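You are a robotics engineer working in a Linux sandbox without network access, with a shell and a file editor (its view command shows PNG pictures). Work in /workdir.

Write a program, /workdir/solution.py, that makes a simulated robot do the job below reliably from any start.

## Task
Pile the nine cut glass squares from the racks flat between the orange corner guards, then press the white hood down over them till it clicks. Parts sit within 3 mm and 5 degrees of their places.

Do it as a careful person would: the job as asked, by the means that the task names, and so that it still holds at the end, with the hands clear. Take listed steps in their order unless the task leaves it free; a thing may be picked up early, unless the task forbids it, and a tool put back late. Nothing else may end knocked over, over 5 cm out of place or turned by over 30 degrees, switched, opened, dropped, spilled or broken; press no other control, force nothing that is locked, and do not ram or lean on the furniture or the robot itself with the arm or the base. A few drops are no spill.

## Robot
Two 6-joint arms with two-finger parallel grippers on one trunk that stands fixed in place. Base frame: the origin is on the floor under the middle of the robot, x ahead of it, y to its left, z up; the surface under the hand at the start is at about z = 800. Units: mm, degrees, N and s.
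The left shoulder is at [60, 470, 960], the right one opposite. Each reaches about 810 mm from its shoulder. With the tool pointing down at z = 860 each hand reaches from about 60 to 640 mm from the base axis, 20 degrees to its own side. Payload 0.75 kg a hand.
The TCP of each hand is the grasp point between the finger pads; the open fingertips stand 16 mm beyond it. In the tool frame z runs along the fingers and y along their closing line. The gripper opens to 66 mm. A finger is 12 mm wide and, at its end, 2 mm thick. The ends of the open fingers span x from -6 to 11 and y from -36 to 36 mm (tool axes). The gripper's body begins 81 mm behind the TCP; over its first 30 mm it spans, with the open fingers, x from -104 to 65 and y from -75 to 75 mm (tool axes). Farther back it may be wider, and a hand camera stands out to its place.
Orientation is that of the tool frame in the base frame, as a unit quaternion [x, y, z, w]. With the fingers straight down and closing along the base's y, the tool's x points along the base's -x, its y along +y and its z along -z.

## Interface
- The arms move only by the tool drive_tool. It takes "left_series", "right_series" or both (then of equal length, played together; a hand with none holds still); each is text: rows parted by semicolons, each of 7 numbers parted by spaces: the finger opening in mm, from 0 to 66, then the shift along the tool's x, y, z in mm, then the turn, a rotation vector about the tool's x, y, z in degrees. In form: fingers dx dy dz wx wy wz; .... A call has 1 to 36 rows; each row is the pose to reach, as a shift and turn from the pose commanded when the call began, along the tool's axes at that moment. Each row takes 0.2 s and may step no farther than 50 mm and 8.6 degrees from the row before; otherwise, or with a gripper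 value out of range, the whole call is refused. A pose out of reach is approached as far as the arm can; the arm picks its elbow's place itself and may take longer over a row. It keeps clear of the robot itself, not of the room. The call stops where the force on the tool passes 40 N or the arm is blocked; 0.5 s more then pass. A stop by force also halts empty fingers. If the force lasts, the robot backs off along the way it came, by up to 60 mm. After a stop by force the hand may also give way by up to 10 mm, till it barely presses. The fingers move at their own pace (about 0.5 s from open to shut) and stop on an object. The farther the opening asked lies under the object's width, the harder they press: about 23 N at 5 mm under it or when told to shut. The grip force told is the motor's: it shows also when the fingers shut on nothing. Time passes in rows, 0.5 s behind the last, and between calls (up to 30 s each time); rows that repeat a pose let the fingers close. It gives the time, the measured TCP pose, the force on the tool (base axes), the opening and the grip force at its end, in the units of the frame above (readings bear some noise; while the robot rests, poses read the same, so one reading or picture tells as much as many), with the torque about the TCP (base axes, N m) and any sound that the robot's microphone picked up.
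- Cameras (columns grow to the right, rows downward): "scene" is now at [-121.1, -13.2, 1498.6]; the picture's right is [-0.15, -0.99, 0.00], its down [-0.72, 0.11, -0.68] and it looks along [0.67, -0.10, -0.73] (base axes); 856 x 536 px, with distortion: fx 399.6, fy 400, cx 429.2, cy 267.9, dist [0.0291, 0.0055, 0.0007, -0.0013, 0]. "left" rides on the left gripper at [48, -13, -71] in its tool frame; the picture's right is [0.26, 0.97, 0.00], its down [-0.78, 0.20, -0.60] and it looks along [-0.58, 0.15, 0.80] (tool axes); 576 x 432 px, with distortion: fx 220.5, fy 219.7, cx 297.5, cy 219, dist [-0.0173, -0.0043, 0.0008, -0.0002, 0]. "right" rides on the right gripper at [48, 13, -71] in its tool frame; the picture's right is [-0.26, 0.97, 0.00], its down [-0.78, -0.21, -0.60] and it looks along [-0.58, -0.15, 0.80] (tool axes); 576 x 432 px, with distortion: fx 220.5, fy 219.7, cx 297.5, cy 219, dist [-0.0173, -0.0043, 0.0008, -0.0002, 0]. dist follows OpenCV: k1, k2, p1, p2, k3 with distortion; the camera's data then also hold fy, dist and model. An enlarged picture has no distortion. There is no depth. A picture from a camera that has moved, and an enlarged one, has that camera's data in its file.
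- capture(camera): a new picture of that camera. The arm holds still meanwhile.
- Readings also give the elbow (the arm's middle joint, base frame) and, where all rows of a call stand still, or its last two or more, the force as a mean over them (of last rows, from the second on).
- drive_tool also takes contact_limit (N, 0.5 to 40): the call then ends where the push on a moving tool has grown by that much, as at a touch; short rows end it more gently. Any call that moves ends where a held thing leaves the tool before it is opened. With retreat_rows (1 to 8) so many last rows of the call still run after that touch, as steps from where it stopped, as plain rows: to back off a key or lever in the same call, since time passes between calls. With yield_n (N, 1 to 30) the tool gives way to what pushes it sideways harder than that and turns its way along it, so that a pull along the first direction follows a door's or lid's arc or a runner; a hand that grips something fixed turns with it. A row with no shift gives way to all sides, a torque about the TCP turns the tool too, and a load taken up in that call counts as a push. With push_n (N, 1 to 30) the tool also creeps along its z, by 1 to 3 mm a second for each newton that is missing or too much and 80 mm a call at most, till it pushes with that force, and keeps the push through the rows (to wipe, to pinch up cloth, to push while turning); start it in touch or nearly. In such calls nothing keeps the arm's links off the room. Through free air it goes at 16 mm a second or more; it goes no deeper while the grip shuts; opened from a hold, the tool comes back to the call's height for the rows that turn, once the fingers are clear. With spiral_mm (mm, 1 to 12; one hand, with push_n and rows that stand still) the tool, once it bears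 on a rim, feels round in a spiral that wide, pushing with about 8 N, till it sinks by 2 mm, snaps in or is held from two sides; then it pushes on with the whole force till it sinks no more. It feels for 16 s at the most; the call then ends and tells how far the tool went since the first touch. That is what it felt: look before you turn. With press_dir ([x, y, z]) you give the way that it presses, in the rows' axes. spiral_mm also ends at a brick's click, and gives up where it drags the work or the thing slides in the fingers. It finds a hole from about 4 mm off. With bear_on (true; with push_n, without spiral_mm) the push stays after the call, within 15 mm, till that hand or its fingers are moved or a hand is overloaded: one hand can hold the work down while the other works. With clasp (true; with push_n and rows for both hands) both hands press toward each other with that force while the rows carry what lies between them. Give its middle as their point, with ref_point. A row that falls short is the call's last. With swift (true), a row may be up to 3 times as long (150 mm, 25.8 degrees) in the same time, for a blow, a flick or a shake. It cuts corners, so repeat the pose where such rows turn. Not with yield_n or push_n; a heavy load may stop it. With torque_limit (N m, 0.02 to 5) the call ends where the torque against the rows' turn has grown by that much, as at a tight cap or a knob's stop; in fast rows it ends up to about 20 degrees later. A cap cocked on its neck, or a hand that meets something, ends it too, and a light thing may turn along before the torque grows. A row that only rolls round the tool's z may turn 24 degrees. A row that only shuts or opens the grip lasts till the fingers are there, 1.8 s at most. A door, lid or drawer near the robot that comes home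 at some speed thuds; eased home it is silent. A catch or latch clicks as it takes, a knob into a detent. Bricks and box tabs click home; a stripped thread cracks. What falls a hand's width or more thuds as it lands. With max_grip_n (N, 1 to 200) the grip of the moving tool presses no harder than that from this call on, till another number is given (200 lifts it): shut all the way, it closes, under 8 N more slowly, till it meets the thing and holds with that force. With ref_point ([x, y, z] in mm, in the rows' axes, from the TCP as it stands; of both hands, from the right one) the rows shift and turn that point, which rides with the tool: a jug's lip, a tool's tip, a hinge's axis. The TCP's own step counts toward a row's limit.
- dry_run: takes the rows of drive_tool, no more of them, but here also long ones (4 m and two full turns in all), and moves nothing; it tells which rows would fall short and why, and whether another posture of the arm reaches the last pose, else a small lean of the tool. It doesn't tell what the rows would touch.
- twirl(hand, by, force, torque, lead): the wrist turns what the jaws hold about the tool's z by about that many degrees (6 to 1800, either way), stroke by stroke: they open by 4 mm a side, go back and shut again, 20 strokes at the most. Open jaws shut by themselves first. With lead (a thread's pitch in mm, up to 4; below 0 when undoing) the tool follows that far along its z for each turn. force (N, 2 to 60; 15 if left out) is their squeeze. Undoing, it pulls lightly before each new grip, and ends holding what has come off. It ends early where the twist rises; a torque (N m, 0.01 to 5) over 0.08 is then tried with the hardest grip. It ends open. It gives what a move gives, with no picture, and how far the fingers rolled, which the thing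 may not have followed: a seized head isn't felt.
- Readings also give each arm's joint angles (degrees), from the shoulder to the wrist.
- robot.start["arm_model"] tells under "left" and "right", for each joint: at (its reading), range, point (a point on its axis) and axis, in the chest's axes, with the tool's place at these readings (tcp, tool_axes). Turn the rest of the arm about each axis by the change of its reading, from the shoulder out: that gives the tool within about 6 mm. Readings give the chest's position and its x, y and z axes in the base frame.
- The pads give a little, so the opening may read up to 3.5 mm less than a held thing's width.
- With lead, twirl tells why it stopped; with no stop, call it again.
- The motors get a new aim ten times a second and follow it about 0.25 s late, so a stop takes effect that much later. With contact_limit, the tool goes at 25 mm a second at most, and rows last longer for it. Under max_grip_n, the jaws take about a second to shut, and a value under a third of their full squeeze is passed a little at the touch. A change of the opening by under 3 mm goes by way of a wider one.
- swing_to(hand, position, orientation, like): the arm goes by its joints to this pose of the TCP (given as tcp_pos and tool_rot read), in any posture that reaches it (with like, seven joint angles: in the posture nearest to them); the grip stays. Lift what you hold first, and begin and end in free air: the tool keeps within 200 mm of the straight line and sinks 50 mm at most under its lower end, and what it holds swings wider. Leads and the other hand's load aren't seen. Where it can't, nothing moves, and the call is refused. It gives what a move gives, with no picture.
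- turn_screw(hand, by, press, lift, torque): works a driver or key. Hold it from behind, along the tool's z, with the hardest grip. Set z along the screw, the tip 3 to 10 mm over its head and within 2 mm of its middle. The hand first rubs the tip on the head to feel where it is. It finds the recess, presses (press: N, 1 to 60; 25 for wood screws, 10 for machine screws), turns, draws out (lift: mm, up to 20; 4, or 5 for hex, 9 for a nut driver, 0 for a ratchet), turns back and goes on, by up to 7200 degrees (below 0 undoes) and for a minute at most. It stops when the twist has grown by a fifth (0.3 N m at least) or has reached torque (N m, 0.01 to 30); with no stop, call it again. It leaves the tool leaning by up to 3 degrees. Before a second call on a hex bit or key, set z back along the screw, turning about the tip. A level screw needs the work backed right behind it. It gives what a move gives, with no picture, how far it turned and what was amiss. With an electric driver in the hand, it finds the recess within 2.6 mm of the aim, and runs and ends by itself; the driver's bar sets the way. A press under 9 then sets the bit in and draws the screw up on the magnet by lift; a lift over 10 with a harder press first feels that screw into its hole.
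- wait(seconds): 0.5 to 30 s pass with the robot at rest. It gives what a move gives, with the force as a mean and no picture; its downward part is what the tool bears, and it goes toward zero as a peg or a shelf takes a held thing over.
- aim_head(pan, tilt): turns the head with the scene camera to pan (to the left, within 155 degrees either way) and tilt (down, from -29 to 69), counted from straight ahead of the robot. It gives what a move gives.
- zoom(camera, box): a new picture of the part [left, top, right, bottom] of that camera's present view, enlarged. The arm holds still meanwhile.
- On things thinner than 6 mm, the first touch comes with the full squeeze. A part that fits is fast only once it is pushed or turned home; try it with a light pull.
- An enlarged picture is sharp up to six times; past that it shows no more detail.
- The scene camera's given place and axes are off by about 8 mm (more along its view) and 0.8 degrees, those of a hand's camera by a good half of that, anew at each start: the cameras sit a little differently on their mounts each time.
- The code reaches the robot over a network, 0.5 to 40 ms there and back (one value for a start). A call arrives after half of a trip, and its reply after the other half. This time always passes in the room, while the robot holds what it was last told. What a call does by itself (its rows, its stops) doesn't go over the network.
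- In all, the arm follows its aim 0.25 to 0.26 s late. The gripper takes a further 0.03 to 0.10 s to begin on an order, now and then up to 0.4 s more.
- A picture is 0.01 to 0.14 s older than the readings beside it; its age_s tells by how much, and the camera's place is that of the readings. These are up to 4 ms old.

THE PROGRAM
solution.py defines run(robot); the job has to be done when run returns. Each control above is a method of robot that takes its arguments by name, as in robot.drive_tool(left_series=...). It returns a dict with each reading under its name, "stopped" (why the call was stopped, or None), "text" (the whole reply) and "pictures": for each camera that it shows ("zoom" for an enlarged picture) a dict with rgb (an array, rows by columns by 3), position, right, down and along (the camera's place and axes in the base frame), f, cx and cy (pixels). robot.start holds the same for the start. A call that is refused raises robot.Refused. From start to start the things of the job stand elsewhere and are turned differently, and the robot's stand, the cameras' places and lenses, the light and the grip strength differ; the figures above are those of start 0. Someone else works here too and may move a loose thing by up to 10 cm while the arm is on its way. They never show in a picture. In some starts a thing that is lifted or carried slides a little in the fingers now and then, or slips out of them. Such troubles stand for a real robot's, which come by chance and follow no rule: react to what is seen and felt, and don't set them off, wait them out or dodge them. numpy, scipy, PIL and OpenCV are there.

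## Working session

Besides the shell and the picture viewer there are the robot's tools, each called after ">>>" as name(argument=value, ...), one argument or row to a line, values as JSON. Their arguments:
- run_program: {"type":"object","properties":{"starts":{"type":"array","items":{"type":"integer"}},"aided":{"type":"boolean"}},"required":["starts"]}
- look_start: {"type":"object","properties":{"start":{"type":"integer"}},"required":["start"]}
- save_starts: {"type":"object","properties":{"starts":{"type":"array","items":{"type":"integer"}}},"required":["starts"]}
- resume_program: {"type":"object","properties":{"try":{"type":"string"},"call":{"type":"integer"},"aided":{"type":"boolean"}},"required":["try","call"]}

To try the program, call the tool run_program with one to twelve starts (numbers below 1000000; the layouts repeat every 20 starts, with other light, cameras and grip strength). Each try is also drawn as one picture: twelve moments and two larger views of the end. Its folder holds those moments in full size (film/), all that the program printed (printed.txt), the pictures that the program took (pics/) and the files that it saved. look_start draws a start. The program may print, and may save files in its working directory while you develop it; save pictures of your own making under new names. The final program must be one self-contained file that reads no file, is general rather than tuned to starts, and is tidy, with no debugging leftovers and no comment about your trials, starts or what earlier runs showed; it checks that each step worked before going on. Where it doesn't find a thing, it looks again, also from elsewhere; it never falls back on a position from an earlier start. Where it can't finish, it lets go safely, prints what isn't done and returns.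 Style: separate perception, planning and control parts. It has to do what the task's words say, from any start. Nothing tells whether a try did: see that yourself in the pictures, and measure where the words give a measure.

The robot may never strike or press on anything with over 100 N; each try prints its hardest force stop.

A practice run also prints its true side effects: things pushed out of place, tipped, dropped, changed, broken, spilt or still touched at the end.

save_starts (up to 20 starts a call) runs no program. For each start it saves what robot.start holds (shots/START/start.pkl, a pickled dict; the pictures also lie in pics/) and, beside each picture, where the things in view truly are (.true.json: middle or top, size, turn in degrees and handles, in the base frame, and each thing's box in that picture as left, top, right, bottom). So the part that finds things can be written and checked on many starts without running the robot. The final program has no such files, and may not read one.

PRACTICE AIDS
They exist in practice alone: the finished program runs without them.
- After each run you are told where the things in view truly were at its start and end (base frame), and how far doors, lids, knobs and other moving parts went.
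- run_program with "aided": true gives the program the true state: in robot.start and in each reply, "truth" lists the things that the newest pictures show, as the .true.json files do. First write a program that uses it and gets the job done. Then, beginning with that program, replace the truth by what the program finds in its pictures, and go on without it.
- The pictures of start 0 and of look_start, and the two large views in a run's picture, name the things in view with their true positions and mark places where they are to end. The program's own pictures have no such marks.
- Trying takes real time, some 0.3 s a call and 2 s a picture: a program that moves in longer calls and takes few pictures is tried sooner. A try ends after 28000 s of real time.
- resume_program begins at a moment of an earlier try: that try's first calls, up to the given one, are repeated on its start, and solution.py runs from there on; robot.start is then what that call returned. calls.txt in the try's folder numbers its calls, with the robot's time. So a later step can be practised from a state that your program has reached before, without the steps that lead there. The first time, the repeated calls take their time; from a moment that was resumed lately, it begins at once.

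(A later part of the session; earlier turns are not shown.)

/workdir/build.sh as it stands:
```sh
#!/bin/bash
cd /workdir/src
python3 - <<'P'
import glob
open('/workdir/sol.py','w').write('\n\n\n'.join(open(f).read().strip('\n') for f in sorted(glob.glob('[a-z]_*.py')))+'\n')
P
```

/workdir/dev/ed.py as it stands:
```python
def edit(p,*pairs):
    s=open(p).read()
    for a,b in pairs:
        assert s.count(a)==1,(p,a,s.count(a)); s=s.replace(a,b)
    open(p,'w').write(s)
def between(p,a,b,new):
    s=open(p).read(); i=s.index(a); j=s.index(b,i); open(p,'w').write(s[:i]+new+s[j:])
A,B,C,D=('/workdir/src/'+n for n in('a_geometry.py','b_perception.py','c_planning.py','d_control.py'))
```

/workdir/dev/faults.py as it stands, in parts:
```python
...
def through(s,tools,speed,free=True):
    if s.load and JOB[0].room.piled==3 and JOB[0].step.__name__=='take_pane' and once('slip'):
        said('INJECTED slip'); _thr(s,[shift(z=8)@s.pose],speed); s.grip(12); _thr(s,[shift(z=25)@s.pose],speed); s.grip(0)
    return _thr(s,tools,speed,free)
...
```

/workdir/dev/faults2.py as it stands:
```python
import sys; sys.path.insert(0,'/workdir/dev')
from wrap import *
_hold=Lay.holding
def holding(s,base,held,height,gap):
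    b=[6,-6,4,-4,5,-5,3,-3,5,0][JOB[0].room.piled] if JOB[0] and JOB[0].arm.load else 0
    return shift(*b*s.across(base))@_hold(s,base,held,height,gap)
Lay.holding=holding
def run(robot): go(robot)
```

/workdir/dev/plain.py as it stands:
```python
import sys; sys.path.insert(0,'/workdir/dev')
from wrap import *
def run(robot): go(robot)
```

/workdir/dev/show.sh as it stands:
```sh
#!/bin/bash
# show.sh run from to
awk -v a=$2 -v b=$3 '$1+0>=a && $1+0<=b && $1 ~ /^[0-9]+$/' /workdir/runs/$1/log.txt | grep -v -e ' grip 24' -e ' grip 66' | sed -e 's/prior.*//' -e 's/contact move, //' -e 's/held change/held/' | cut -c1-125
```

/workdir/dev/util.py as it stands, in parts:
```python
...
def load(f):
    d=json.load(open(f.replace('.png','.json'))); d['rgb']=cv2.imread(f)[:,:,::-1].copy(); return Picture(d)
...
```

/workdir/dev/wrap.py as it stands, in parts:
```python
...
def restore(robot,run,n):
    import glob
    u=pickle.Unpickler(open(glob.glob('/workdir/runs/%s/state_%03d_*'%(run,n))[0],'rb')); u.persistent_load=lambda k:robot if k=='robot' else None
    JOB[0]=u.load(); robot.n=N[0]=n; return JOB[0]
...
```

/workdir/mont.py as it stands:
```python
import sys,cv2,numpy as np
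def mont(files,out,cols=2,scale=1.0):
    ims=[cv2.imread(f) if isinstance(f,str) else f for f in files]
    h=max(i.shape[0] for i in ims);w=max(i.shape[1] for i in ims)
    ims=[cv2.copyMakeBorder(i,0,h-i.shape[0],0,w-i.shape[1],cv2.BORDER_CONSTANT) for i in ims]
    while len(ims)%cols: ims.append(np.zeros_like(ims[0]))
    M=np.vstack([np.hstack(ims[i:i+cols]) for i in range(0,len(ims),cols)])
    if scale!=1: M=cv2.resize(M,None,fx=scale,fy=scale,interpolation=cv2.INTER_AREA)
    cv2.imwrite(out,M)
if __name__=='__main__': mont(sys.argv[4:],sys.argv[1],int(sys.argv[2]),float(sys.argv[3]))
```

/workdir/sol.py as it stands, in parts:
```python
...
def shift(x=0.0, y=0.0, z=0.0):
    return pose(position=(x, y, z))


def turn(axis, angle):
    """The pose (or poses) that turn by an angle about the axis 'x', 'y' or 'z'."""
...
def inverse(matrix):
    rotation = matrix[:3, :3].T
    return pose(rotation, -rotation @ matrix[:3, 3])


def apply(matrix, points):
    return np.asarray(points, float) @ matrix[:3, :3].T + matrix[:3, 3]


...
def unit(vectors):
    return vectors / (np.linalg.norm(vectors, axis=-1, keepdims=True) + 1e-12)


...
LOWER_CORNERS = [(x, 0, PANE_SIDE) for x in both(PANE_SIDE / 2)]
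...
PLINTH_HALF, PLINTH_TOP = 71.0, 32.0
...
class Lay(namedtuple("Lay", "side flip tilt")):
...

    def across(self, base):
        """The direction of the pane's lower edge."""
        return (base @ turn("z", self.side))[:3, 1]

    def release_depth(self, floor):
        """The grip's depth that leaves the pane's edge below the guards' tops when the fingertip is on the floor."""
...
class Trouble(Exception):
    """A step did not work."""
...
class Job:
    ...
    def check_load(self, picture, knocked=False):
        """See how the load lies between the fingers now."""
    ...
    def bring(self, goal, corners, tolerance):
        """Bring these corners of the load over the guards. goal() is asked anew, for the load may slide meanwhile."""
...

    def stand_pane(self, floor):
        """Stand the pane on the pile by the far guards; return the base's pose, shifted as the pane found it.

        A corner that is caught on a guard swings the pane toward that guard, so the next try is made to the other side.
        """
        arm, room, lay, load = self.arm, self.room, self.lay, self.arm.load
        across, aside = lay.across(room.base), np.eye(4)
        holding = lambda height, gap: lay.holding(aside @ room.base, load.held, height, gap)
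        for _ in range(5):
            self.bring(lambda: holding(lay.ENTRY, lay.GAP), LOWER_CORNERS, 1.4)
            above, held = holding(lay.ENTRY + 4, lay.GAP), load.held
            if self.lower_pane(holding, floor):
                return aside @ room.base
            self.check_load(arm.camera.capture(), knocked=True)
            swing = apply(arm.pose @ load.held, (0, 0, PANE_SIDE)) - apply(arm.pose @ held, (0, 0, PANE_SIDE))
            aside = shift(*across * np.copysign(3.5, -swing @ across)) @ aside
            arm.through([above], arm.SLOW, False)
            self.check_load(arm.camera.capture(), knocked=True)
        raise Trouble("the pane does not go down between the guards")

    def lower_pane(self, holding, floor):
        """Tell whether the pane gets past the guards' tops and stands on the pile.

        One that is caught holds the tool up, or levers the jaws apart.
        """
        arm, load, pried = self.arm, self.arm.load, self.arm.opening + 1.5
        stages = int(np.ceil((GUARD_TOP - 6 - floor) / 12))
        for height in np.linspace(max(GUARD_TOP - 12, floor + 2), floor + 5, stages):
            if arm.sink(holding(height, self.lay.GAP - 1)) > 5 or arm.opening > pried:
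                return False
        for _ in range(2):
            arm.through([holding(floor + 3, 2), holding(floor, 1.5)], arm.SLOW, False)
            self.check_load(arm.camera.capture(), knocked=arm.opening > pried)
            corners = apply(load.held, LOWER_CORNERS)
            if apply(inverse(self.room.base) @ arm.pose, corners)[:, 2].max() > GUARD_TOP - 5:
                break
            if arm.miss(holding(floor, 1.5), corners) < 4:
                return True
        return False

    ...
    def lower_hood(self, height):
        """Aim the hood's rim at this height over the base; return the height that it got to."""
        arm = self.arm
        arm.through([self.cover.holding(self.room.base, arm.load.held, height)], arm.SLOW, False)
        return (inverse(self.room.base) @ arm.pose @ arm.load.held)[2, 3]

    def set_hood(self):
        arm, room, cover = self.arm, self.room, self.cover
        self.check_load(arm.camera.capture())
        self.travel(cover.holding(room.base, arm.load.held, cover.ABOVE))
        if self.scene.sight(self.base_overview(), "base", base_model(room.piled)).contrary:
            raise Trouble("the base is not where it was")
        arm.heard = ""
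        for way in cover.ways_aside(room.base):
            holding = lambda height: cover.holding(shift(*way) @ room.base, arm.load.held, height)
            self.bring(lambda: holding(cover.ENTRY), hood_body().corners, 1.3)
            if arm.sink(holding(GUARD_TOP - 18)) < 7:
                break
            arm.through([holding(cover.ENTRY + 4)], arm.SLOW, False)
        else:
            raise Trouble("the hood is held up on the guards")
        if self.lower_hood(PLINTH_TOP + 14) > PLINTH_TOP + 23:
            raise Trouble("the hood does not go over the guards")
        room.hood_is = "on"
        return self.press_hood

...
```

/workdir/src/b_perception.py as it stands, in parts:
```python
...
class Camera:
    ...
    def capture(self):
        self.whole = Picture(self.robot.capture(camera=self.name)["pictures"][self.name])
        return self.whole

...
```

View /workdir/pics/m.png

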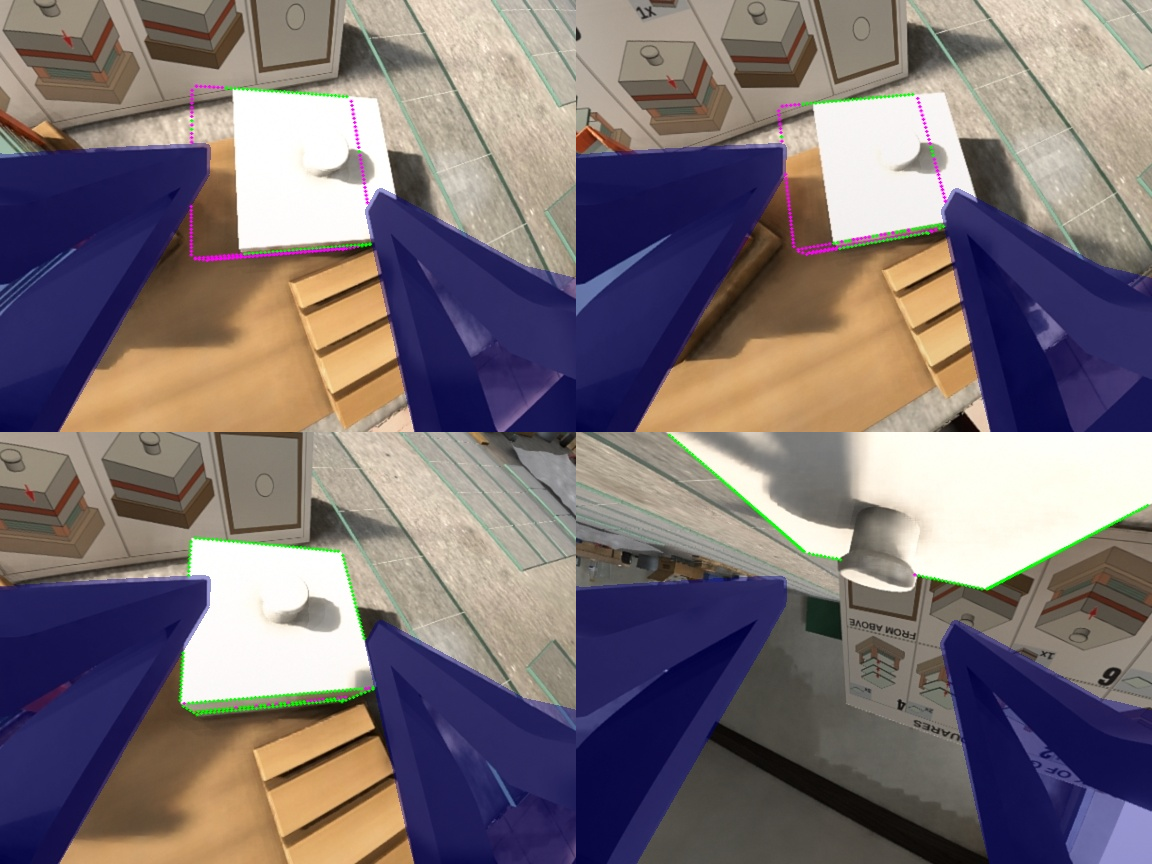

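```bash
cd /workdir; ls runs/034_start49/state_*hood*; cat > dev/t35.py <<'P'
import sys; sys.path.insert(0,'/workdir/dev')
import os; os.chdir('/tmp')
from util import *
import wrap
class R: pass
for n in (468,487,519,575,600):
    job=wrap.restore(R(),'034_start49',n); print(n,job.belief['hood'],job.belief['left','joints'])
for m in pickle.load(open('/workdir/runs/034_start49/moves.pkl','rb')):
    if 468<m['n']<476: print(m['n'],m['end'])
P
python3 dev/t35.py; dev/show.sh 034_start49 583 587; sed -n '583,588p' runs/034_start49/calls.txt
```

```text
runs/034_start49/state_468_take_hood.pkl
runs/034_start49/state_487_take_hood.pkl
runs/034_start49/state_519_take_hood.pkl
runs/034_start49/state_537_set_hood.pkl
runs/034_start49/state_575_take_hood.pkl
runs/034_start49/state_600_take_hood.pkl
runs/034_start49/state_610_set_hood.pkl
runs/034_start49/state_618_press_hood.pkl
runs/034_start49/state_622_check_hood.pkl
468 [559.72 -32.25   1.57   0.     0.04 -16.78] [ 0.16  0.11 -0.35 -0.8  -1.69  2.3 ]
487 [556.58 -62.49   0.77  -0.13  -0.37 -16.78] [ 0.15  0.07 -0.3  -0.85 -1.68  2.25]
519 [557.45 -62.33   0.76  -0.13  -0.39 -16.33] [ 0.27  0.19 -0.25 -0.9  -1.74  2.3 ]
575 [562.94 -54.02   0.33  -0.11  -0.46 -13.86] [ 0.34  0.06 -0.1  -1.1  -1.61  2.25]
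600 [574.5  -51.69   0.74   0.05  -0.44 -21.95] [ 0.29  0.18 -0.2  -1.04 -1.74  2.35]
469 [ 47.98  23.8   83.66 -53.32  55.44 -95.02]
472 [  50.63   31.88   73.66  -30.16   29.64 -140.79]
474 [  50.95   28.63   75.68  -29.29   30.71 -149.59]
583 settle 1 moves, miss 0.8
584 grip 0 28.1
585 drive_tool STOP stopped in row 13 (left hand): the held thing left the tool; the commanded pose is now the measured one
585 SAID Setback: the left arm was stopped: stopped in row 13 (left hand): the held thing left the tool; the commanded pose i
587 off [0.7 1.3 14.0] 1.4 deg op 66.0 0.0
583 1315.4 s drive_tool
584 1316.5 s drive_tool
585 1319.7 s drive_tool
586 1321.3 s drive_tool
587 1323.6 s drive_tool
588 1324.4 s drive_tool
```

```bash
cd /workdir; dev/show.sh 033_start49 330 345 | grep hood | head -5; for f in runs/02[1-6]_*/log.txt runs/03*/log.txt; do awk -v f=$f '$2=="hood" {gsub(/[\[\]]/,""); if (($3*$3+$4*$4)>30 && $10>0.5) print f,$1,$3,$4,$5,$10}' $f; done | head -30; r=runs/033_start49; python3 mont.py pics/m.png 2 0.8 $r/o335_hood.jpg $r/o33[6-9]_hood.jpg
```

```text
330 hood [0.3 -0.1 0.2 0.0 -0.2 0.0] sup 0.98/494 z2 1 
335 hood [1.5 1.3 0.3 -0.1 -0.0 0.2] sup 0.64/221 z2 3 
337 hood [0.4 0.3 -0.3 -0.0 0.1 0.1] sup 1.00/154 z2 1 
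342 hood [-0.8 -0.4 -0.1 -0.4 0.2 0.2] sup 1.00/167 z2 0 
342 hood [-0.8 -0.4 -0.1 -0.4 0.2 0.2] sup 1.00/167 z2 0 
runs/022_start25/log.txt 278 -4.6 -4.5 -0.5 0.82/278
runs/022_start39/log.txt 63 8.3 0.1 -0.1 0.50/199
runs/026_start27/log.txt 289 -4.9 4.9 -3.2 0.95/165
runs/026_start27/log.txt 289 -5.2 5.4 -3.7 0.99/165
runs/026_start27/log.txt 289 -5.2 5.4 -3.6 0.98/163
runs/026_start27/log.txt 293 -4.9 5.2 -3.3 1.00/163
runs/026_start27/log.txt 293 -5.0 5.3 -3.5 1.00/164
runs/026_start27/log.txt 293 -5.0 5.3 -3.4 1.00/164
```

View /workdir/pics/m.png

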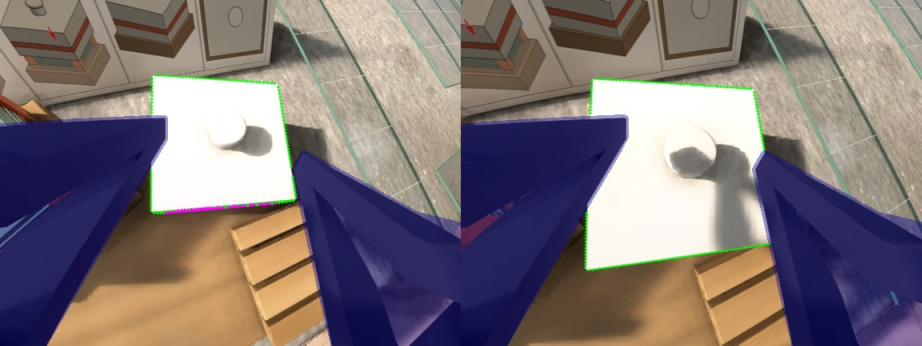

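```bash
cd /workdir/dev; python3 - <<'P'
from ed import *
between(D,'    def stand_pane(self','    def lower_pane','''    def stand_pane(self, floor):
        """Stand the pane on the pile by the far guards; return the base's pose, shifted as the pane found it.

        A corner that is caught on a guard stays higher than the other, so the next try is made toward the lower one.
        """
        arm, room, lay, load, aside = self.arm, self.room, self.lay, self.arm.load, np.eye(4)
        holding = lambda height, gap: lay.holding(aside @ room.base, load.held, height, gap)
        for _ in range(5):
            self.bring(lambda: holding(lay.ENTRY, lay.GAP), LOWER_CORNERS, 1.4)
            above = holding(lay.ENTRY + 4, lay.GAP)
            if self.lower_pane(holding, floor):
                return aside @ room.base
            self.check_load(arm.camera.capture(), knocked=True)
            low, high = sorted(apply(arm.pose @ load.held, LOWER_CORNERS), key=lambda corner: corner[2])
            aside = shift(*3.5 * unit(low - high)[:2]) @ aside
            arm.through([above], arm.SLOW, False)
            self.check_load(arm.camera.capture(), knocked=True)
        raise Trouble("the pane does not go down between the guards")

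''')
edit(D,('''        if self.lower_hood(PLINTH_TOP + 14) > PLINTH_TOP + 23:
''','''        arm.load.held = inverse(arm.pose) @ shift(*-way) @ arm.pose @ arm.load.held
        if all(self.lower_hood(PLINTH_TOP + height) > PLINTH_TOP + 21 for height in (14, 2)):
'''))
edit(C,('''    def across(self, base):
        """The direction of the pane's lower edge."""
        return (base @ turn("z", self.side))[:3, 1]

''',''))
for f in('faults.py','faults2.py'): edit(f,('s.across(base)',"(base@turn('z',s.side))[:3,1]"))
P
cd ..; ./build.sh; cp dev/plain.py solution.py
```

```text
(no output)
```

>>> run_program(
  starts=[100,103,107,110,112,113,115,116,117,119],
  aided=true,
)

```text
start 100: the program ran to its end; ended at 658 s after 335 calls; force stops 0; side effects: none; picture: runs/035_start100/film.png
truly, at the start (base frame, mm): square packing base middle [436.0, -11.0, 858.0], turned 171.0 degrees; cut glass square middle [294.0, 144.0, 871.0], turned -90.0 degrees; cut glass square middle [330.0, 143.0, 871.0], turned -90.0 degrees; cut glass square middle [366.0, 143.0, 871.0], turned -90.0 degrees; cut glass square middle [402.0, 143.0, 871.0], turned -90.0 degrees; cut glass square middle [438.0, 143.0, 871.0], turned -90.0 degrees; cut glass square middle [474.0, 143.0, 871.0], turned -90.0 degrees; cut glass square middle [265.0, -256.0, 871.0], turned -90.0 degrees; cut glass square middle [301.0, -256.0, 871.0], turned -90.0 degrees; cut glass square middle [337.0, -257.0, 871.0], turned -90.0 degrees; white packing hood middle [461.0, -233.0, 855.0], turned 150.0 degrees; packing board middle [382.0, -57.0, 818.0], turned -90.0 degrees; top square of the stack middle [625.0, 216.0, 973.0], turned -89.0 degrees; stacked glass square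 middle [624.0, 217.0, 963.0], turned -90.0 degrees; stacked glass square middle [627.0, 215.0, 968.0], turned -90.0 degrees; stacked glass square middle [624.0, 216.0, 958.0], turned -90.0 degrees
truly, at the end (base frame, mm): square packing base middle [436.0, -11.0, 858.0], turned 171.0 degrees; cut glass square middle [437.0, -11.0, 856.0], turned -99.0 degrees; cut glass square middle [437.0, -11.0, 861.0], turned -99.0 degrees; cut glass square middle [437.0, -12.0, 866.0], turned -99.0 degrees; cut glass square middle [437.0, -12.0, 871.0], turned -99.0 degrees; cut glass square middle [437.0, -10.0, 876.0], turned -99.0 degrees; cut glass square middle [437.0, -11.0, 881.0], turned -99.0 degrees; white packing hood middle [436.0, -11.0, 888.0], turned 171.0 degrees; second square of the single glass strip middle [361.0, -449.0, 802.0], turned -91.0 degrees; first square of the single glass strip middle [252.0, -447.0, 802.0], turned -91.0 degrees; single glass square middle [258.0, -617.0, 802.0], turned -83.0 degrees; third square of the single glass strip middle [470.0, -451.0, 802.0], turned -91.0 degrees; fourth square of the single glass strip middle [579.0, -452.0, 802.0], turned -91.0 degrees
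335 Done: the panes lie flat between the guards and the hood has clicked home.

start 103: the program ran to its end; ended at 612 s after 307 calls; force stops 0; side effects: none; picture: runs/035_start103/film.png
truly, at the start (base frame, mm): square packing base middle [361.0, 146.0, 858.0], turned -117.0 degrees; cut glass square middle [299.0, 331.0, 871.0], turned -92.0 degrees; cut glass square middle [335.0, 330.0, 871.0], turned -92.0 degrees; cut glass square middle [371.0, 329.0, 871.0], turned -92.0 degrees; cut glass square middle [407.0, 328.0, 871.0], turned -92.0 degrees; cut glass square middle [443.0, 327.0, 871.0], turned -92.0 degrees; cut glass square middle [479.0, 326.0, 871.0], turned -92.0 degrees; cut glass square middle [263.0, -68.0, 871.0], turned -92.0 degrees; cut glass square middle [299.0, -69.0, 871.0], turned -92.0 degrees; cut glass square middle [335.0, -70.0, 871.0], turned -92.0 degrees; white packing hood middle [454.0, -69.0, 855.0], turned -92.0 degrees; packing board middle [384.0, 128.0, 818.0], turned -92.0 degrees; first square of the single glass strip middle [252.0, -297.0, 802.0], turned -91.0 degrees; second square of the single glass strip middle [361.0, -299.0, 802.0], turned -91.0 degrees; top square of the stack middle [625.0, 365.0, 973.0], turned -89.0 degrees; stacked glass square middle [627.0, 365.0, 968.0], turned -90.0 degrees
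truly, at the end (base frame, mm): square packing base middle [362.0, 145.0, 858.0], turned -117.0 degrees; white packing hood middle [362.0, 145.0, 888.0], turned -27.0 degrees; single glass square middle [258.0, -467.0, 802.0], turned -83.0 degrees; top square of the stack middle [625.0, 365.0, 973.0], turned -89.0 degrees; stacked glass square middle [624.0, 367.0, 963.0], turned -90.0 degrees; stacked glass square middle [627.0, 365.0, 968.0], turned -90.0 degrees; stacked glass square middle [624.0, 366.0, 958.0], turned -90.0 degrees; stacked glass square middle [624.0, 364.0, 953.0], turned -89.0 degrees; stacked glass square middle [624.0, 365.0, 948.0], turned -89.0 degrees; stacked glass square middle [624.0, 365.0, 943.0], turned -89.0 degrees; stacked glass square middle [622.0, 365.0, 938.0], turned -89.0 degrees; stacked glass square middle [623.0, 365.0, 933.0], turned -89.0 degrees; first square of the single glass strip middle [252.0, -297.0, 802.0], turned -91.0 degrees; tenth square from the top of the stack middle [624.0, 365.0, 928.0], turned -89.0 degrees; second square of the single glass strip middle [361.0, -299.0, 802.0], turned -91.0 degrees; stacked glass square middle [622.0, 365.0, 923.0], turned -89.0 degrees
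307 Done: the panes lie flat between the guards and the hood has clicked home.

start 107: the program ran to its end; ended at 638 s after 326 calls; force stops 0; side effects: none; picture: runs/035_start107/film.png
truly, at the start (base frame, mm): square packing base middle [413.0, 11.0, 858.0], turned -137.0 degrees; cut glass square middle [305.0, 183.0, 871.0], turned -92.0 degrees; cut glass square middle [341.0, 181.0, 871.0], turned -92.0 degrees; cut glass square middle [377.0, 180.0, 871.0], turned -92.0 degrees; cut glass square middle [413.0, 179.0, 871.0], turned -92.0 degrees; cut glass square middle [449.0, 178.0, 871.0], turned -92.0 degrees; cut glass square middle [485.0, 177.0, 871.0], turned -92.0 degrees; cut glass square middle [267.0, -216.0, 871.0], turned -92.0 degrees; cut glass square middle [303.0, -218.0, 871.0], turned -92.0 degrees; cut glass square middle [339.0, -219.0, 871.0], turned -92.0 degrees; white packing hood middle [464.0, -227.0, 855.0], turned 138.0 degrees; packing board middle [389.0, -20.0, 818.0], turned -92.0 degrees; top square of the stack middle [625.0, 265.0, 973.0], turned -89.0 degrees; stacked glass square middle [624.0, 267.0, 963.0], turned -90.0 degrees; stacked glass square middle [627.0, 265.0, 968.0], turned -90.0 degrees; stacked glass square middle [624.0, 266.0, 958.0], turned -90.0 degrees
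truly, at the end (base frame, mm): square packing base middle [414.0, 11.0, 858.0], turned -137.0 degrees; cut glass square middle [413.0, 10.0, 871.0], turned -137.0 degrees; cut glass square middle [414.0, 11.0, 876.0], turned -137.0 degrees; cut glass square middle [415.0, 11.0, 881.0], turned -137.0 degrees; cut glass square middle [415.0, 11.0, 886.0], turned -137.0 degrees; cut glass square middle [414.0, 10.0, 891.0], turned -137.0 degrees; cut glass square middle [415.0, 10.0, 896.0], turned -137.0 degrees; cut glass square middle [414.0, 12.0, 856.0], turned -47.0 degrees; cut glass square middle [414.0, 12.0, 861.0], turned -47.0 degrees; cut glass square middle [415.0, 11.0, 866.0], turned -47.0 degrees; white packing hood middle [414.0, 11.0, 888.0], turned 133.0 degrees; single glass square middle [258.0, -567.0, 802.0], turned -83.0 degrees; first square of the single glass strip middle [252.0, -397.0, 802.0], turned -91.0 degrees; second square of the single glass strip middle [361.0, -399.0, 802.0], turned -91.0 degrees; third square of the single glass strip middle [470.0, -401.0, 802.0], turned -91.0 degrees; top square of the stack middle [625.0, 265.0, 973.0], turned -89.0 degrees
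326 Done: the panes lie flat between the guards and the hood has clicked home.

start 110: the program ran to its end; ended at 614 s after 301 calls; force stops 0; side effects: none; picture: runs/035_start110/film.png
truly, at the start (base frame, mm): square packing base middle [386.0, -31.0, 858.0], turned 78.0 degrees; cut glass square middle [353.0, 154.0, 871.0], turned -92.0 degrees; cut glass square middle [389.0, 153.0, 871.0], turned -92.0 degrees; cut glass square middle [425.0, 151.0, 871.0], turned -92.0 degrees; cut glass square middle [461.0, 150.0, 871.0], turned -92.0 degrees; cut glass square middle [497.0, 148.0, 871.0], turned -92.0 degrees; cut glass square middle [533.0, 147.0, 871.0], turned -92.0 degrees; cut glass square middle [311.0, -245.0, 871.0], turned -92.0 degrees; cut glass square middle [347.0, -246.0, 871.0], turned -92.0 degrees; cut glass square middle [383.0, -247.0, 871.0], turned -92.0 degrees; white packing hood middle [520.0, -255.0, 855.0], turned 129.0 degrees; packing board middle [435.0, -49.0, 818.0], turned -92.0 degrees; first square of the single glass strip middle [302.0, -447.0, 802.0], turned -91.0 degrees; top square of the stack middle [675.0, 215.0, 973.0], turned -89.0 degrees; stacked glass square middle [674.0, 217.0, 963.0], turned -90.0 degrees; stacked glass square middle [677.0, 215.0, 968.0], turned -90.0 degrees
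truly, at the end (base frame, mm): square packing base middle [386.0, -32.0, 858.0], turned 78.0 degrees; cut glass square middle [387.0, -33.0, 856.0], turned -102.0 degrees; cut glass square middle [387.0, -33.0, 861.0], turned -102.0 degrees; cut glass square middle [387.0, -33.0, 866.0], turned -102.0 degrees; cut glass square middle [386.0, -32.0, 871.0], turned -102.0 degrees; cut glass square middle [387.0, -32.0, 876.0], turned -102.0 degrees; cut glass square middle [387.0, -32.0, 896.0], turned -102.0 degrees; cut glass square middle [387.0, -31.0, 881.0], turned -12.0 degrees; cut glass square middle [387.0, -31.0, 886.0], turned -12.0 degrees; cut glass square middle [387.0, -31.0, 891.0], turned -12.0 degrees; white packing hood middle [386.0, -32.0, 888.0], turned 168.0 degrees; first square of the single glass strip middle [302.0, -447.0, 802.0], turned -91.0 degrees; single glass square middle [308.0, -617.0, 802.0], turned -83.0 degrees; second square of the single glass strip middle [411.0, -449.0, 802.0], turned -91.0 degrees; third square of the single glass strip middle [520.0, -451.0, 802.0], turned -91.0 degrees
301 Done: the panes lie flat between the guards and the hood has clicked home.

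start 112: the program ran to its end; ended at 638 s after 315 calls; force stops 0; side effects: none; picture: runs/035_start112/film.png
truly, at the start (base frame, mm): square packing base middle [520.0, 118.0, 858.0], turned 157.0 degrees; cut glass square middle [383.0, 319.0, 871.0], turned -89.0 degrees; cut glass square middle [419.0, 320.0, 871.0], turned -89.0 degrees; cut glass square middle [455.0, 320.0, 871.0], turned -89.0 degrees; cut glass square middle [491.0, 320.0, 871.0], turned -89.0 degrees; cut glass square middle [527.0, 321.0, 871.0], turned -89.0 degrees; cut glass square middle [563.0, 321.0, 871.0], turned -89.0 degrees; cut glass square middle [361.0, -81.0, 871.0], turned -89.0 degrees; cut glass square middle [397.0, -81.0, 871.0], turned -89.0 degrees; cut glass square middle [433.0, -80.0, 871.0], turned -89.0 degrees; white packing hood middle [552.0, -74.0, 855.0], turned -89.0 degrees; packing board middle [475.0, 120.0, 818.0], turned -89.0 degrees; first square of the single glass strip middle [352.0, -297.0, 802.0], turned -91.0 degrees; second square of the single glass strip middle [461.0, -299.0, 802.0], turned -91.0 degrees
truly, at the end (base frame, mm): square packing base middle [520.0, 117.0, 858.0], turned 157.0 degrees; white packing hood middle [520.0, 117.0, 888.0], turned -22.0 degrees; single glass square middle [358.0, -467.0, 802.0], turned -83.0 degrees; first square of the single glass strip middle [352.0, -297.0, 802.0], turned -91.0 degrees; second square of the single glass strip middle [461.0, -299.0, 802.0], turned -91.0 degrees
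315 Done: the panes lie flat between the guards and the hood has clicked home.

start 113: the program ran to its end; ended at 581 s after 297 calls; force stops 0; side effects: none; picture: runs/035_start113/film.png
truly, at the start (base frame, mm): square packing base middle [327.0, 69.0, 858.0], turned -87.0 degrees; cut glass square middle [285.0, 241.0, 871.0], turned -89.0 degrees; cut glass square middle [321.0, 242.0, 871.0], turned -89.0 degrees; cut glass square middle [357.0, 242.0, 871.0], turned -89.0 degrees; cut glass square middle [393.0, 243.0, 871.0], turned -89.0 degrees; cut glass square middle [429.0, 244.0, 871.0], turned -89.0 degrees; cut glass square middle [465.0, 245.0, 871.0], turned -89.0 degrees; cut glass square middle [268.0, -160.0, 871.0], turned -89.0 degrees; cut glass square middle [304.0, -159.0, 871.0], turned -89.0 degrees; cut glass square middle [340.0, -158.0, 871.0], turned -89.0 degrees; white packing hood middle [453.0, -106.0, 855.0], turned 61.0 degrees; top square of the stack middle [625.0, 316.0, 973.0], turned -89.0 degrees; stacked glass square middle [624.0, 317.0, 963.0], turned -90.0 degrees; stacked glass square middle [627.0, 315.0, 968.0], turned -90.0 degrees; stacked glass square middle [624.0, 316.0, 958.0], turned -90.0 degrees; stacked glass square middle [624.0, 314.0, 953.0], turned -89.0 degrees
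truly, at the end (base frame, mm): square packing base middle [328.0, 69.0, 858.0], turned -87.0 degrees; cut glass square middle [327.0, 68.0, 856.0], turned -87.0 degrees; cut glass square middle [327.0, 69.0, 861.0], turned -87.0 degrees; cut glass square middle [327.0, 69.0, 866.0], turned -87.0 degrees; cut glass square middle [327.0, 69.0, 871.0], turned -87.0 degrees; cut glass square middle [327.0, 69.0, 876.0], turned -87.0 degrees; cut glass square middle [329.0, 69.0, 881.0], turned -87.0 degrees; white packing hood middle [328.0, 69.0, 888.0], turned 93.0 degrees; single glass square middle [258.0, -517.0, 802.0], turned -83.0 degrees; first square of the single glass strip middle [252.0, -347.0, 802.0], turned -91.0 degrees; second square of the single glass strip middle [361.0, -349.0, 802.0], turned -91.0 degrees; third square of the single glass strip middle [470.0, -351.0, 802.0], turned -91.0 degrees; top square of the stack middle [625.0, 316.0, 973.0], turned -89.0 degrees; stacked glass square middle [624.0, 317.0, 963.0], turned -90.0 degrees; stacked glass square middle [627.0, 315.0, 968.0], turned -90.0 degrees; stacked glass square middle [624.0, 316.0, 958.0], turned -90.0 degrees
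297 Done: the panes lie flat between the guards and the hood has clicked home.

start 115: the program ran to its end; ended at 634 s after 314 calls; force stops 0; side effects: none; picture: runs/035_start115/film.png
truly, at the start (base frame, mm): square packing base middle [327.0, 96.0, 858.0], turned -18.0 degrees; cut glass square middle [281.0, 292.0, 871.0], turned -89.0 degrees; cut glass square middle [317.0, 293.0, 871.0], turned -89.0 degrees; cut glass square middle [353.0, 293.0, 871.0], turned -89.0 degrees; cut glass square middle [389.0, 294.0, 871.0], turned -89.0 degrees; cut glass square middle [425.0, 295.0, 871.0], turned -89.0 degrees; cut glass square middle [461.0, 295.0, 871.0], turned -89.0 degrees; cut glass square middle [263.0, -109.0, 871.0], turned -89.0 degrees; cut glass square middle [299.0, -108.0, 871.0], turned -89.0 degrees; cut glass square middle [335.0, -107.0, 871.0], turned -89.0 degrees; white packing hood middle [442.0, -125.0, 855.0], turned -12.0 degrees; packing board middle [375.0, 94.0, 818.0], turned -89.0 degrees; second square of the single glass strip middle [361.0, -299.0, 802.0], turned -91.0 degrees; top square of the stack middle [625.0, 365.0, 973.0], turned -89.0 degrees; leaflet middle [646.0, 47.0, 933.0], turned -89.0 degrees; stacked glass square middle [627.0, 365.0, 968.0], turned -90.0 degrees
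truly, at the end (base frame, mm): square packing base middle [327.0, 96.0, 858.0], turned -18.0 degrees; cut glass square middle [328.0, 94.0, 856.0], turned -108.0 degrees; cut glass square middle [328.0, 95.0, 861.0], turned -108.0 degrees; cut glass square middle [328.0, 94.0, 866.0], turned -107.0 degrees; cut glass square middle [328.0, 95.0, 871.0], turned -107.0 degrees; cut glass square middle [328.0, 96.0, 876.0], turned -107.0 degrees; cut glass square middle [329.0, 96.0, 881.0], turned -108.0 degrees; cut glass square middle [328.0, 95.0, 891.0], turned -108.0 degrees; cut glass square middle [328.0, 95.0, 896.0], turned -18.0 degrees; white packing hood middle [327.0, 96.0, 888.0], turned -18.0 degrees; single glass square middle [258.0, -467.0, 802.0], turned -83.0 degrees; top square of the stack middle [625.0, 365.0, 973.0], turned -89.0 degrees; stacked glass square middle [624.0, 367.0, 963.0], turned -90.0 degrees; stacked glass square middle [627.0, 365.0, 968.0], turned -90.0 degrees; stacked glass square middle [624.0, 366.0, 958.0], turned -90.0 degrees; stacked glass square middle [624.0, 364.0, 953.0], turned -89.0 degrees
314 Done: the panes lie flat between the guards and the hood has clicked home.

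start 116: the program ran to its end; ended at 622 s after 312 calls; force stops 0; side effects: none; picture: runs/035_start116/film.png
truly, at the start (base frame, mm): square packing base middle [463.0, 34.0, 858.0], turned -1.0 degrees; cut glass square middle [285.0, 180.0, 871.0], turned -90.0 degrees; cut glass square middle [321.0, 180.0, 871.0], turned -90.0 degrees; cut glass square middle [357.0, 180.0, 871.0], turned -90.0 degrees; cut glass square middle [393.0, 180.0, 871.0], turned -90.0 degrees; cut glass square middle [429.0, 180.0, 871.0], turned -90.0 degrees; cut glass square middle [465.0, 180.0, 871.0], turned -90.0 degrees; cut glass square middle [259.0, -220.0, 871.0], turned -90.0 degrees; cut glass square middle [295.0, -220.0, 871.0], turned -90.0 degrees; cut glass square middle [331.0, -220.0, 871.0], turned -90.0 degrees; white packing hood middle [452.0, -260.0, 855.0], turned -78.0 degrees; packing board middle [375.0, -20.0, 818.0], turned -90.0 degrees; top square of the stack middle [625.0, 265.0, 973.0], turned -89.0 degrees; stacked glass square middle [624.0, 267.0, 963.0], turned -90.0 degrees; stacked glass square middle [627.0, 265.0, 968.0], turned -90.0 degrees; stacked glass square middle [624.0, 266.0, 958.0], turned -90.0 degrees
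truly, at the end (base frame, mm): square packing base middle [464.0, 34.0, 858.0], turned -1.0 degrees; cut glass square middle [465.0, 33.0, 856.0], turned -91.0 degrees; cut glass square middle [464.0, 34.0, 861.0], turned -92.0 degrees; cut glass square middle [464.0, 33.0, 866.0], turned -91.0 degrees; cut glass square middle [464.0, 33.0, 871.0], turned -91.0 degrees; cut glass square middle [464.0, 33.0, 876.0], turned -91.0 degrees; cut glass square middle [465.0, 35.0, 881.0], turned -91.0 degrees; white packing hood middle [464.0, 34.0, 888.0], turned -91.0 degrees; single glass square middle [258.0, -567.0, 802.0], turned -83.0 degrees; first square of the single glass strip middle [252.0, -397.0, 802.0], turned -91.0 degrees; second square of the single glass strip middle [361.0, -399.0, 802.0], turned -91.0 degrees; third square of the single glass strip middle [470.0, -401.0, 802.0], turned -91.0 degrees
312 Done: the panes lie flat between the guards and the hood has clicked home.

start 117: the program ran to its end; ended at 616 s after 313 calls; force stops 0; side effects: none; picture: runs/035_start117/film.png
truly, at the start (base frame, mm): square packing base middle [402.0, -7.0, 858.0], turned -133.0 degrees; cut glass square middle [275.0, 187.0, 871.0], turned -89.0 degrees; cut glass square middle [311.0, 188.0, 871.0], turned -89.0 degrees; cut glass square middle [347.0, 189.0, 871.0], turned -89.0 degrees; cut glass square middle [383.0, 189.0, 871.0], turned -89.0 degrees; cut glass square middle [419.0, 190.0, 871.0], turned -89.0 degrees; cut glass square middle [455.0, 191.0, 871.0], turned -89.0 degrees; cut glass square middle [257.0, -213.0, 871.0], turned -89.0 degrees; cut glass square middle [293.0, -212.0, 871.0], turned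 -89.0 degrees; cut glass square middle [329.0, -212.0, 871.0], turned -89.0 degrees; white packing hood middle [452.0, -234.0, 855.0], turned 42.0 degrees; packing board middle [369.0, -11.0, 818.0], turned -89.0 degrees; top square of the stack middle [625.0, 266.0, 973.0], turned -89.0 degrees; stacked glass square middle [624.0, 267.0, 963.0], turned -90.0 degrees; stacked glass square middle [627.0, 265.0, 968.0], turned -90.0 degrees; stacked glass square middle [624.0, 266.0, 958.0], turned -90.0 degrees
truly, at the end (base frame, mm): square packing base middle [403.0, -7.0, 858.0], turned -133.0 degrees; cut glass square middle [403.0, -9.0, 856.0], turned -133.0 degrees; cut glass square middle [403.0, -9.0, 861.0], turned -133.0 degrees; cut glass square middle [403.0, -8.0, 866.0], turned -133.0 degrees; cut glass square middle [404.0, -8.0, 871.0], turned -133.0 degrees; cut glass square middle [404.0, -8.0, 876.0], turned -133.0 degrees; cut glass square middle [405.0, -7.0, 881.0], turned -133.0 degrees; cut glass square middle [403.0, -6.0, 886.0], turned -43.0 degrees; cut glass square middle [403.0, -6.0, 891.0], turned -43.0 degrees; cut glass square middle [404.0, -6.0, 896.0], turned -43.0 degrees; white packing hood middle [403.0, -7.0, 888.0], turned 47.0 degrees; single glass square middle [258.0, -567.0, 802.0], turned -83.0 degrees; first square of the single glass strip middle [252.0, -397.0, 802.0], turned -91.0 degrees; second square of the single glass strip middle [361.0, -399.0, 802.0], turned -91.0 degrees; third square of the single glass strip middle [470.0, -401.0, 802.0], turned -91.0 degrees; top square of the stack middle [625.0, 266.0, 973.0], turned -89.0 degrees
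313 Done: the panes lie flat between the guards and the hood has clicked home.

start 119: the program ran to its end; ended at 602 s after 299 calls; force stops 0; side effects: none; picture: runs/035_start119/film.png
truly, at the start (base frame, mm): square packing base middle [466.0, -36.0, 858.0], turned 16.0 degrees; cut glass square middle [330.0, 162.0, 871.0], turned -90.0 degrees; cut glass square middle [366.0, 162.0, 871.0], turned -90.0 degrees; cut glass square middle [402.0, 162.0, 871.0], turned -90.0 degrees; cut glass square middle [438.0, 162.0, 871.0], turned -90.0 degrees; cut glass square middle [474.0, 163.0, 871.0], turned -90.0 degrees; cut glass square middle [510.0, 163.0, 871.0], turned -90.0 degrees; cut glass square middle [307.0, -239.0, 871.0], turned -90.0 degrees; cut glass square middle [343.0, -238.0, 871.0], turned -90.0 degrees; cut glass square middle [379.0, -238.0, 871.0], turned -90.0 degrees; white packing hood middle [515.0, -251.0, 854.0], turned 88.0 degrees; packing board middle [421.0, -38.0, 818.0], turned -90.0 degrees; first square of the single glass strip middle [302.0, -447.0, 802.0], turned -91.0 degrees; second square of the single glass strip middle [411.0, -449.0, 802.0], turned -91.0 degrees; top square of the stack middle [675.0, 216.0, 973.0], turned -89.0 degrees; third square of the single glass strip middle [520.0, -451.0, 802.0], turned -91.0 degrees
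truly, at the end (base frame, mm): square packing base middle [467.0, -36.0, 858.0], turned 16.0 degrees; cut glass square middle [467.0, -36.0, 871.0], turned -74.0 degrees; cut glass square middle [466.0, -36.0, 876.0], turned -74.0 degrees; cut glass square middle [468.0, -36.0, 881.0], turned -74.0 degrees; cut glass square middle [467.0, -37.0, 886.0], turned 16.0 degrees; cut glass square middle [468.0, -37.0, 891.0], turned 16.0 degrees; cut glass square middle [468.0, -37.0, 896.0], turned -74.0 degrees; cut glass square middle [468.0, -36.0, 856.0], turned -74.0 degrees; cut glass square middle [468.0, -36.0, 861.0], turned -74.0 degrees; cut glass square middle [466.0, -35.0, 866.0], turned -74.0 degrees; white packing hood middle [467.0, -36.0, 888.0], turned 106.0 degrees; first square of the single glass strip middle [302.0, -447.0, 802.0], turned -91.0 degrees; single glass square middle [308.0, -617.0, 802.0], turned -83.0 degrees; second square of the single glass strip middle [411.0, -449.0, 802.0], turned -91.0 degrees; third square of the single glass strip middle [520.0, -451.0, 802.0], turned -91.0 degrees
299 Done: the panes lie flat between the guards and the hood has clicked home.
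```

```bash
cd /workdir; cat > dev/odd.py <<'P'
"""Only what is unusual in each run, plus extreme values."""
import sys,re,glob,numpy as np
for f in sorted(sum((glob.glob('/workdir/runs/%s*/log.txt'%a) for a in sys.argv[1:]),[])):
    out=[]; piles=[]; T=[]; misses=[]; up=[]; tilts=[]
    num=lambda s:[float(x) for x in re.search(r'\[([^\]]*)\]',s).group(1).split()]
    for l in open(f):
        w=l.split()
        if len(w)<2 or not w[0].isdigit(): continue
        if w[1]=='pile': piles.append((num(l)[2],float(re.search(r'sup (\S+)/',l).group(1)),np.hypot(*num(l)[3:5])))
        elif w[1]=='LAY': tilts+=re.findall(r'tilt=(\d+)',l)
        elif w[1]=='TRUE-believed': T.append(num(l))
        elif w[1]=='settle': misses.append(float(w[-1]))
        elif w[1]=='contact':
            o=num(l); op=float(w[-2])
            if op<7 and o[2]>4.4: out.append('%s:up%.0f'%(w[0],o[2]))
        elif w[1]=='held':
            o=num(l)
            if max(map(abs,o[:3]))>3.5 or max(map(abs,o[3:]))>2.5: out.append('%s:H%s'%(w[0],str([round(x) for x in o]).replace(' ','')))
        elif w[1] in('base','hood','rack','finger'):
            s=re.search(r'sup (\S+)/(\d+)',l)
            if float(s.group(1))<0.66 and int(s.group(2))>0: out.append('%s:%s?%s/%s'%(w[0],w[1],s.group(1),s.group(2)))
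        elif (w[1]=='SAID' and 'Done' not in l) or 'STOP' in l or 'heard' in l and 'snap' not in l: out.append('<%s>'%l.strip()[:70].replace('SAID ',''))
    p=np.array(piles).reshape(-1,3)
    print(f.split('/')[-2],'pile z %.1f..%.1f sup>=%.2f tilt<=%.1f'%(p[:,0].min(),p[:,0].max(),p[:,1].min(),p[:,2].max()) if len(p) else '','err',np.abs(T).max(axis=0) if T else '','miss %.1f'%max(misses,default=0),'tilt',min(tilts,default=0),' '.join(out))
P
python3 dev/odd.py 035
```

```text
035_start100 pile z -1.1..1.6 sup>=0.78 tilt<=1.2 err [ 4.5 17.   2.4] miss 2.2 tilt 52 63:H[-1,0,6,-1,0,0] 73:H[1,0,5,0,0,0] 154:H[-1,0,6,-1,0,0] 252:H[0,0,4,0,0,0] 323:H[-3,-4,1,-3,2,0]
035_start103 pile z -0.2..1.8 sup>=0.83 tilt<=0.5 err [2.4 4.  1.3] miss 2.0 tilt 60 
035_start107 pile z 0.4..1.8 sup>=0.92 tilt<=0.6 err [11.1 14.   3.6] miss 1.8 tilt 60 123:H[1,0,10,1,0,0] 130:up7 131:H[0,0,0,-1,3,0] 220:H[0,0,5,0,0,0] 224:base?0.65/49
035_start110 pile z 0.3..1.2 sup>=0.94 tilt<=0.8 err [3.5 3.7 2.6] miss 1.9 tilt 52 
035_start112 pile z -0.7..0.7 sup>=0.84 tilt<=0.7 err [3.4 7.8 4.2] miss 2.2 tilt 60 248:base?0.57/21
035_start113 pile z 0.8..1.5 sup>=0.97 tilt<=1.0 err [4.4 8.  2.8] miss 1.7 tilt 60 259:H[0,0,7,0,0,0]
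035_start115 pile z 0.5..1.6 sup>=0.96 tilt<=0.4 err [4.3 3.2 1.9] miss 1.3 tilt 52 88:H[0,0,4,0,0,0] 244:H[-1,0,6,0,0,0] 248:base?0.63/41 277:H[0,0,5,0,0,0]
035_start116 pile z -0.7..1.3 sup>=0.91 tilt<=1.0 err [2.3 4.5 3.5] miss 1.6 tilt 38 
035_start117 pile z 0.2..1.8 sup>=0.76 tilt<=0.9 err [4.5 2.8 2.6] miss 2.1 tilt 60 
035_start119 pile z -0.6..1.2 sup>=0.94 tilt<=0.8 err [ 2.8 16.6  3. ] miss 1.7 tilt 26 203:H[1,0,7,0,0,0] 260:H[0,0,7,0,0,0]
```

```bash
cd /workdir; for r in 100 107 112 113 119; do grep -A1 'TRUE-bel' runs/035_start$r/log.txt | grep -v '^--' | paste - - | awk '{a=$3;b=$4;gsub(/[\[\]]/,"",a); if (a*a>36||b*b>36) print}' | sed -e 's/base at.*depth/depth/' -e 's/held change \[[^]]*\]//' | cut -c1-150; done; dev/show.sh 035_start107 120 137 | grep -v 'pane \['
```

```text
29 TRUE-believed [-1.1 17.0 -0.3] depth 20	29  in base [24.1 -46.0 186.2 24.6 63.0 186.1]
28 TRUE-believed [-11.1 -14.0 -0.2] depth 18	28  in base [23.9 43.2 179.7 23.9 -65.8 179.8]
28 TRUE-believed [-1.6 7.8 0.4] depth 20	28  in base [26.5 -42.2 182.9 27.0 66.8 183.7]
28 TRUE-believed [0.9 8.0 -1.8] depth 20	28  in base [27.0 -44.6 185.4 26.5 64.4 185.0]
28 TRUE-believed [-0.7 -16.6 -1.4] depth 21	28  in base [24.5 45.9 184.0 24.9 -63.1 184.2]
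120 base [1.8 0.5 -1.4 0.2 0.1 -0.0] sup 0.98/165 z2 3 
122 settle 1 moves, miss 1.0
123 TRUE-believed [0.3 3.1 -1.3] base at [413.0, 11.0, 858.0] -137.0 depth 9
123 held [0.7 0.4 10.3 1.1 0.1 -0.1] in base [50.7 -52.9 98.3 50.6 56.1 98.9]
123 base [-0.2 0.3 0.1 -0.0 -0.1 0.0] sup 0.92/50 z2 0 
128 settle 5 moves, miss 1.2
129 TRUE-believed [0.5 2.4 -0.4] base at [413.0, 11.0, 858.0] -137.0 depth 9
129 held [0.0 0.0 0.0 0.1 0.0 -0.1] in base [46.4 -53.3 107.1 46.1 55.7 107.2]
129 base [-0.2 0.0 0.0 -0.0 -0.0 -0.0] sup 0.98/51 z2 0 
130 off [-1.7 -0.8 7.0] 0.8 deg op 4.6 33.2
131 TRUE-believed [0.1 1.9 -0.2] base at [413.0, 11.0, 858.0] -137.0 depth 9
131 held [-0.3 0.0 0.2 -1.2 3.3 0.2] in base [51.4 -50.4 93.0 49.4 58.4 99.0]
132 off [-1.4 -1.5 0.7] 0.3 deg op 4.3 33.2
133 TRUE-believed [0.3 1.6 -0.1] base at [413.0, 11.0, 858.0] -137.0 depth 9
133 held [-0.2 -0.1 0.1 0.7 1.0 -0.4] in base [49.8 -49.2 109.0 45.4 59.5 115.4]
135 settle 2 moves, miss 0.4
136 TRUE-believed [-0.3 1.8 -0.2] base at [413.0, 11.0, 858.0] -137.0 depth 9
136 held [-0.0 0.0 0.0 0.2 0.0 -0.1] in base [46.6 -57.7 106.9 46.3 51.3 106.9]
136 base [-0.1 -0.0 0.1 -0.0 -0.0 0.0] sup 0.95/60 z2 0 
137 off [-0.1 0.8 -1.1] 0.2 deg op 4.3 32.6
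```

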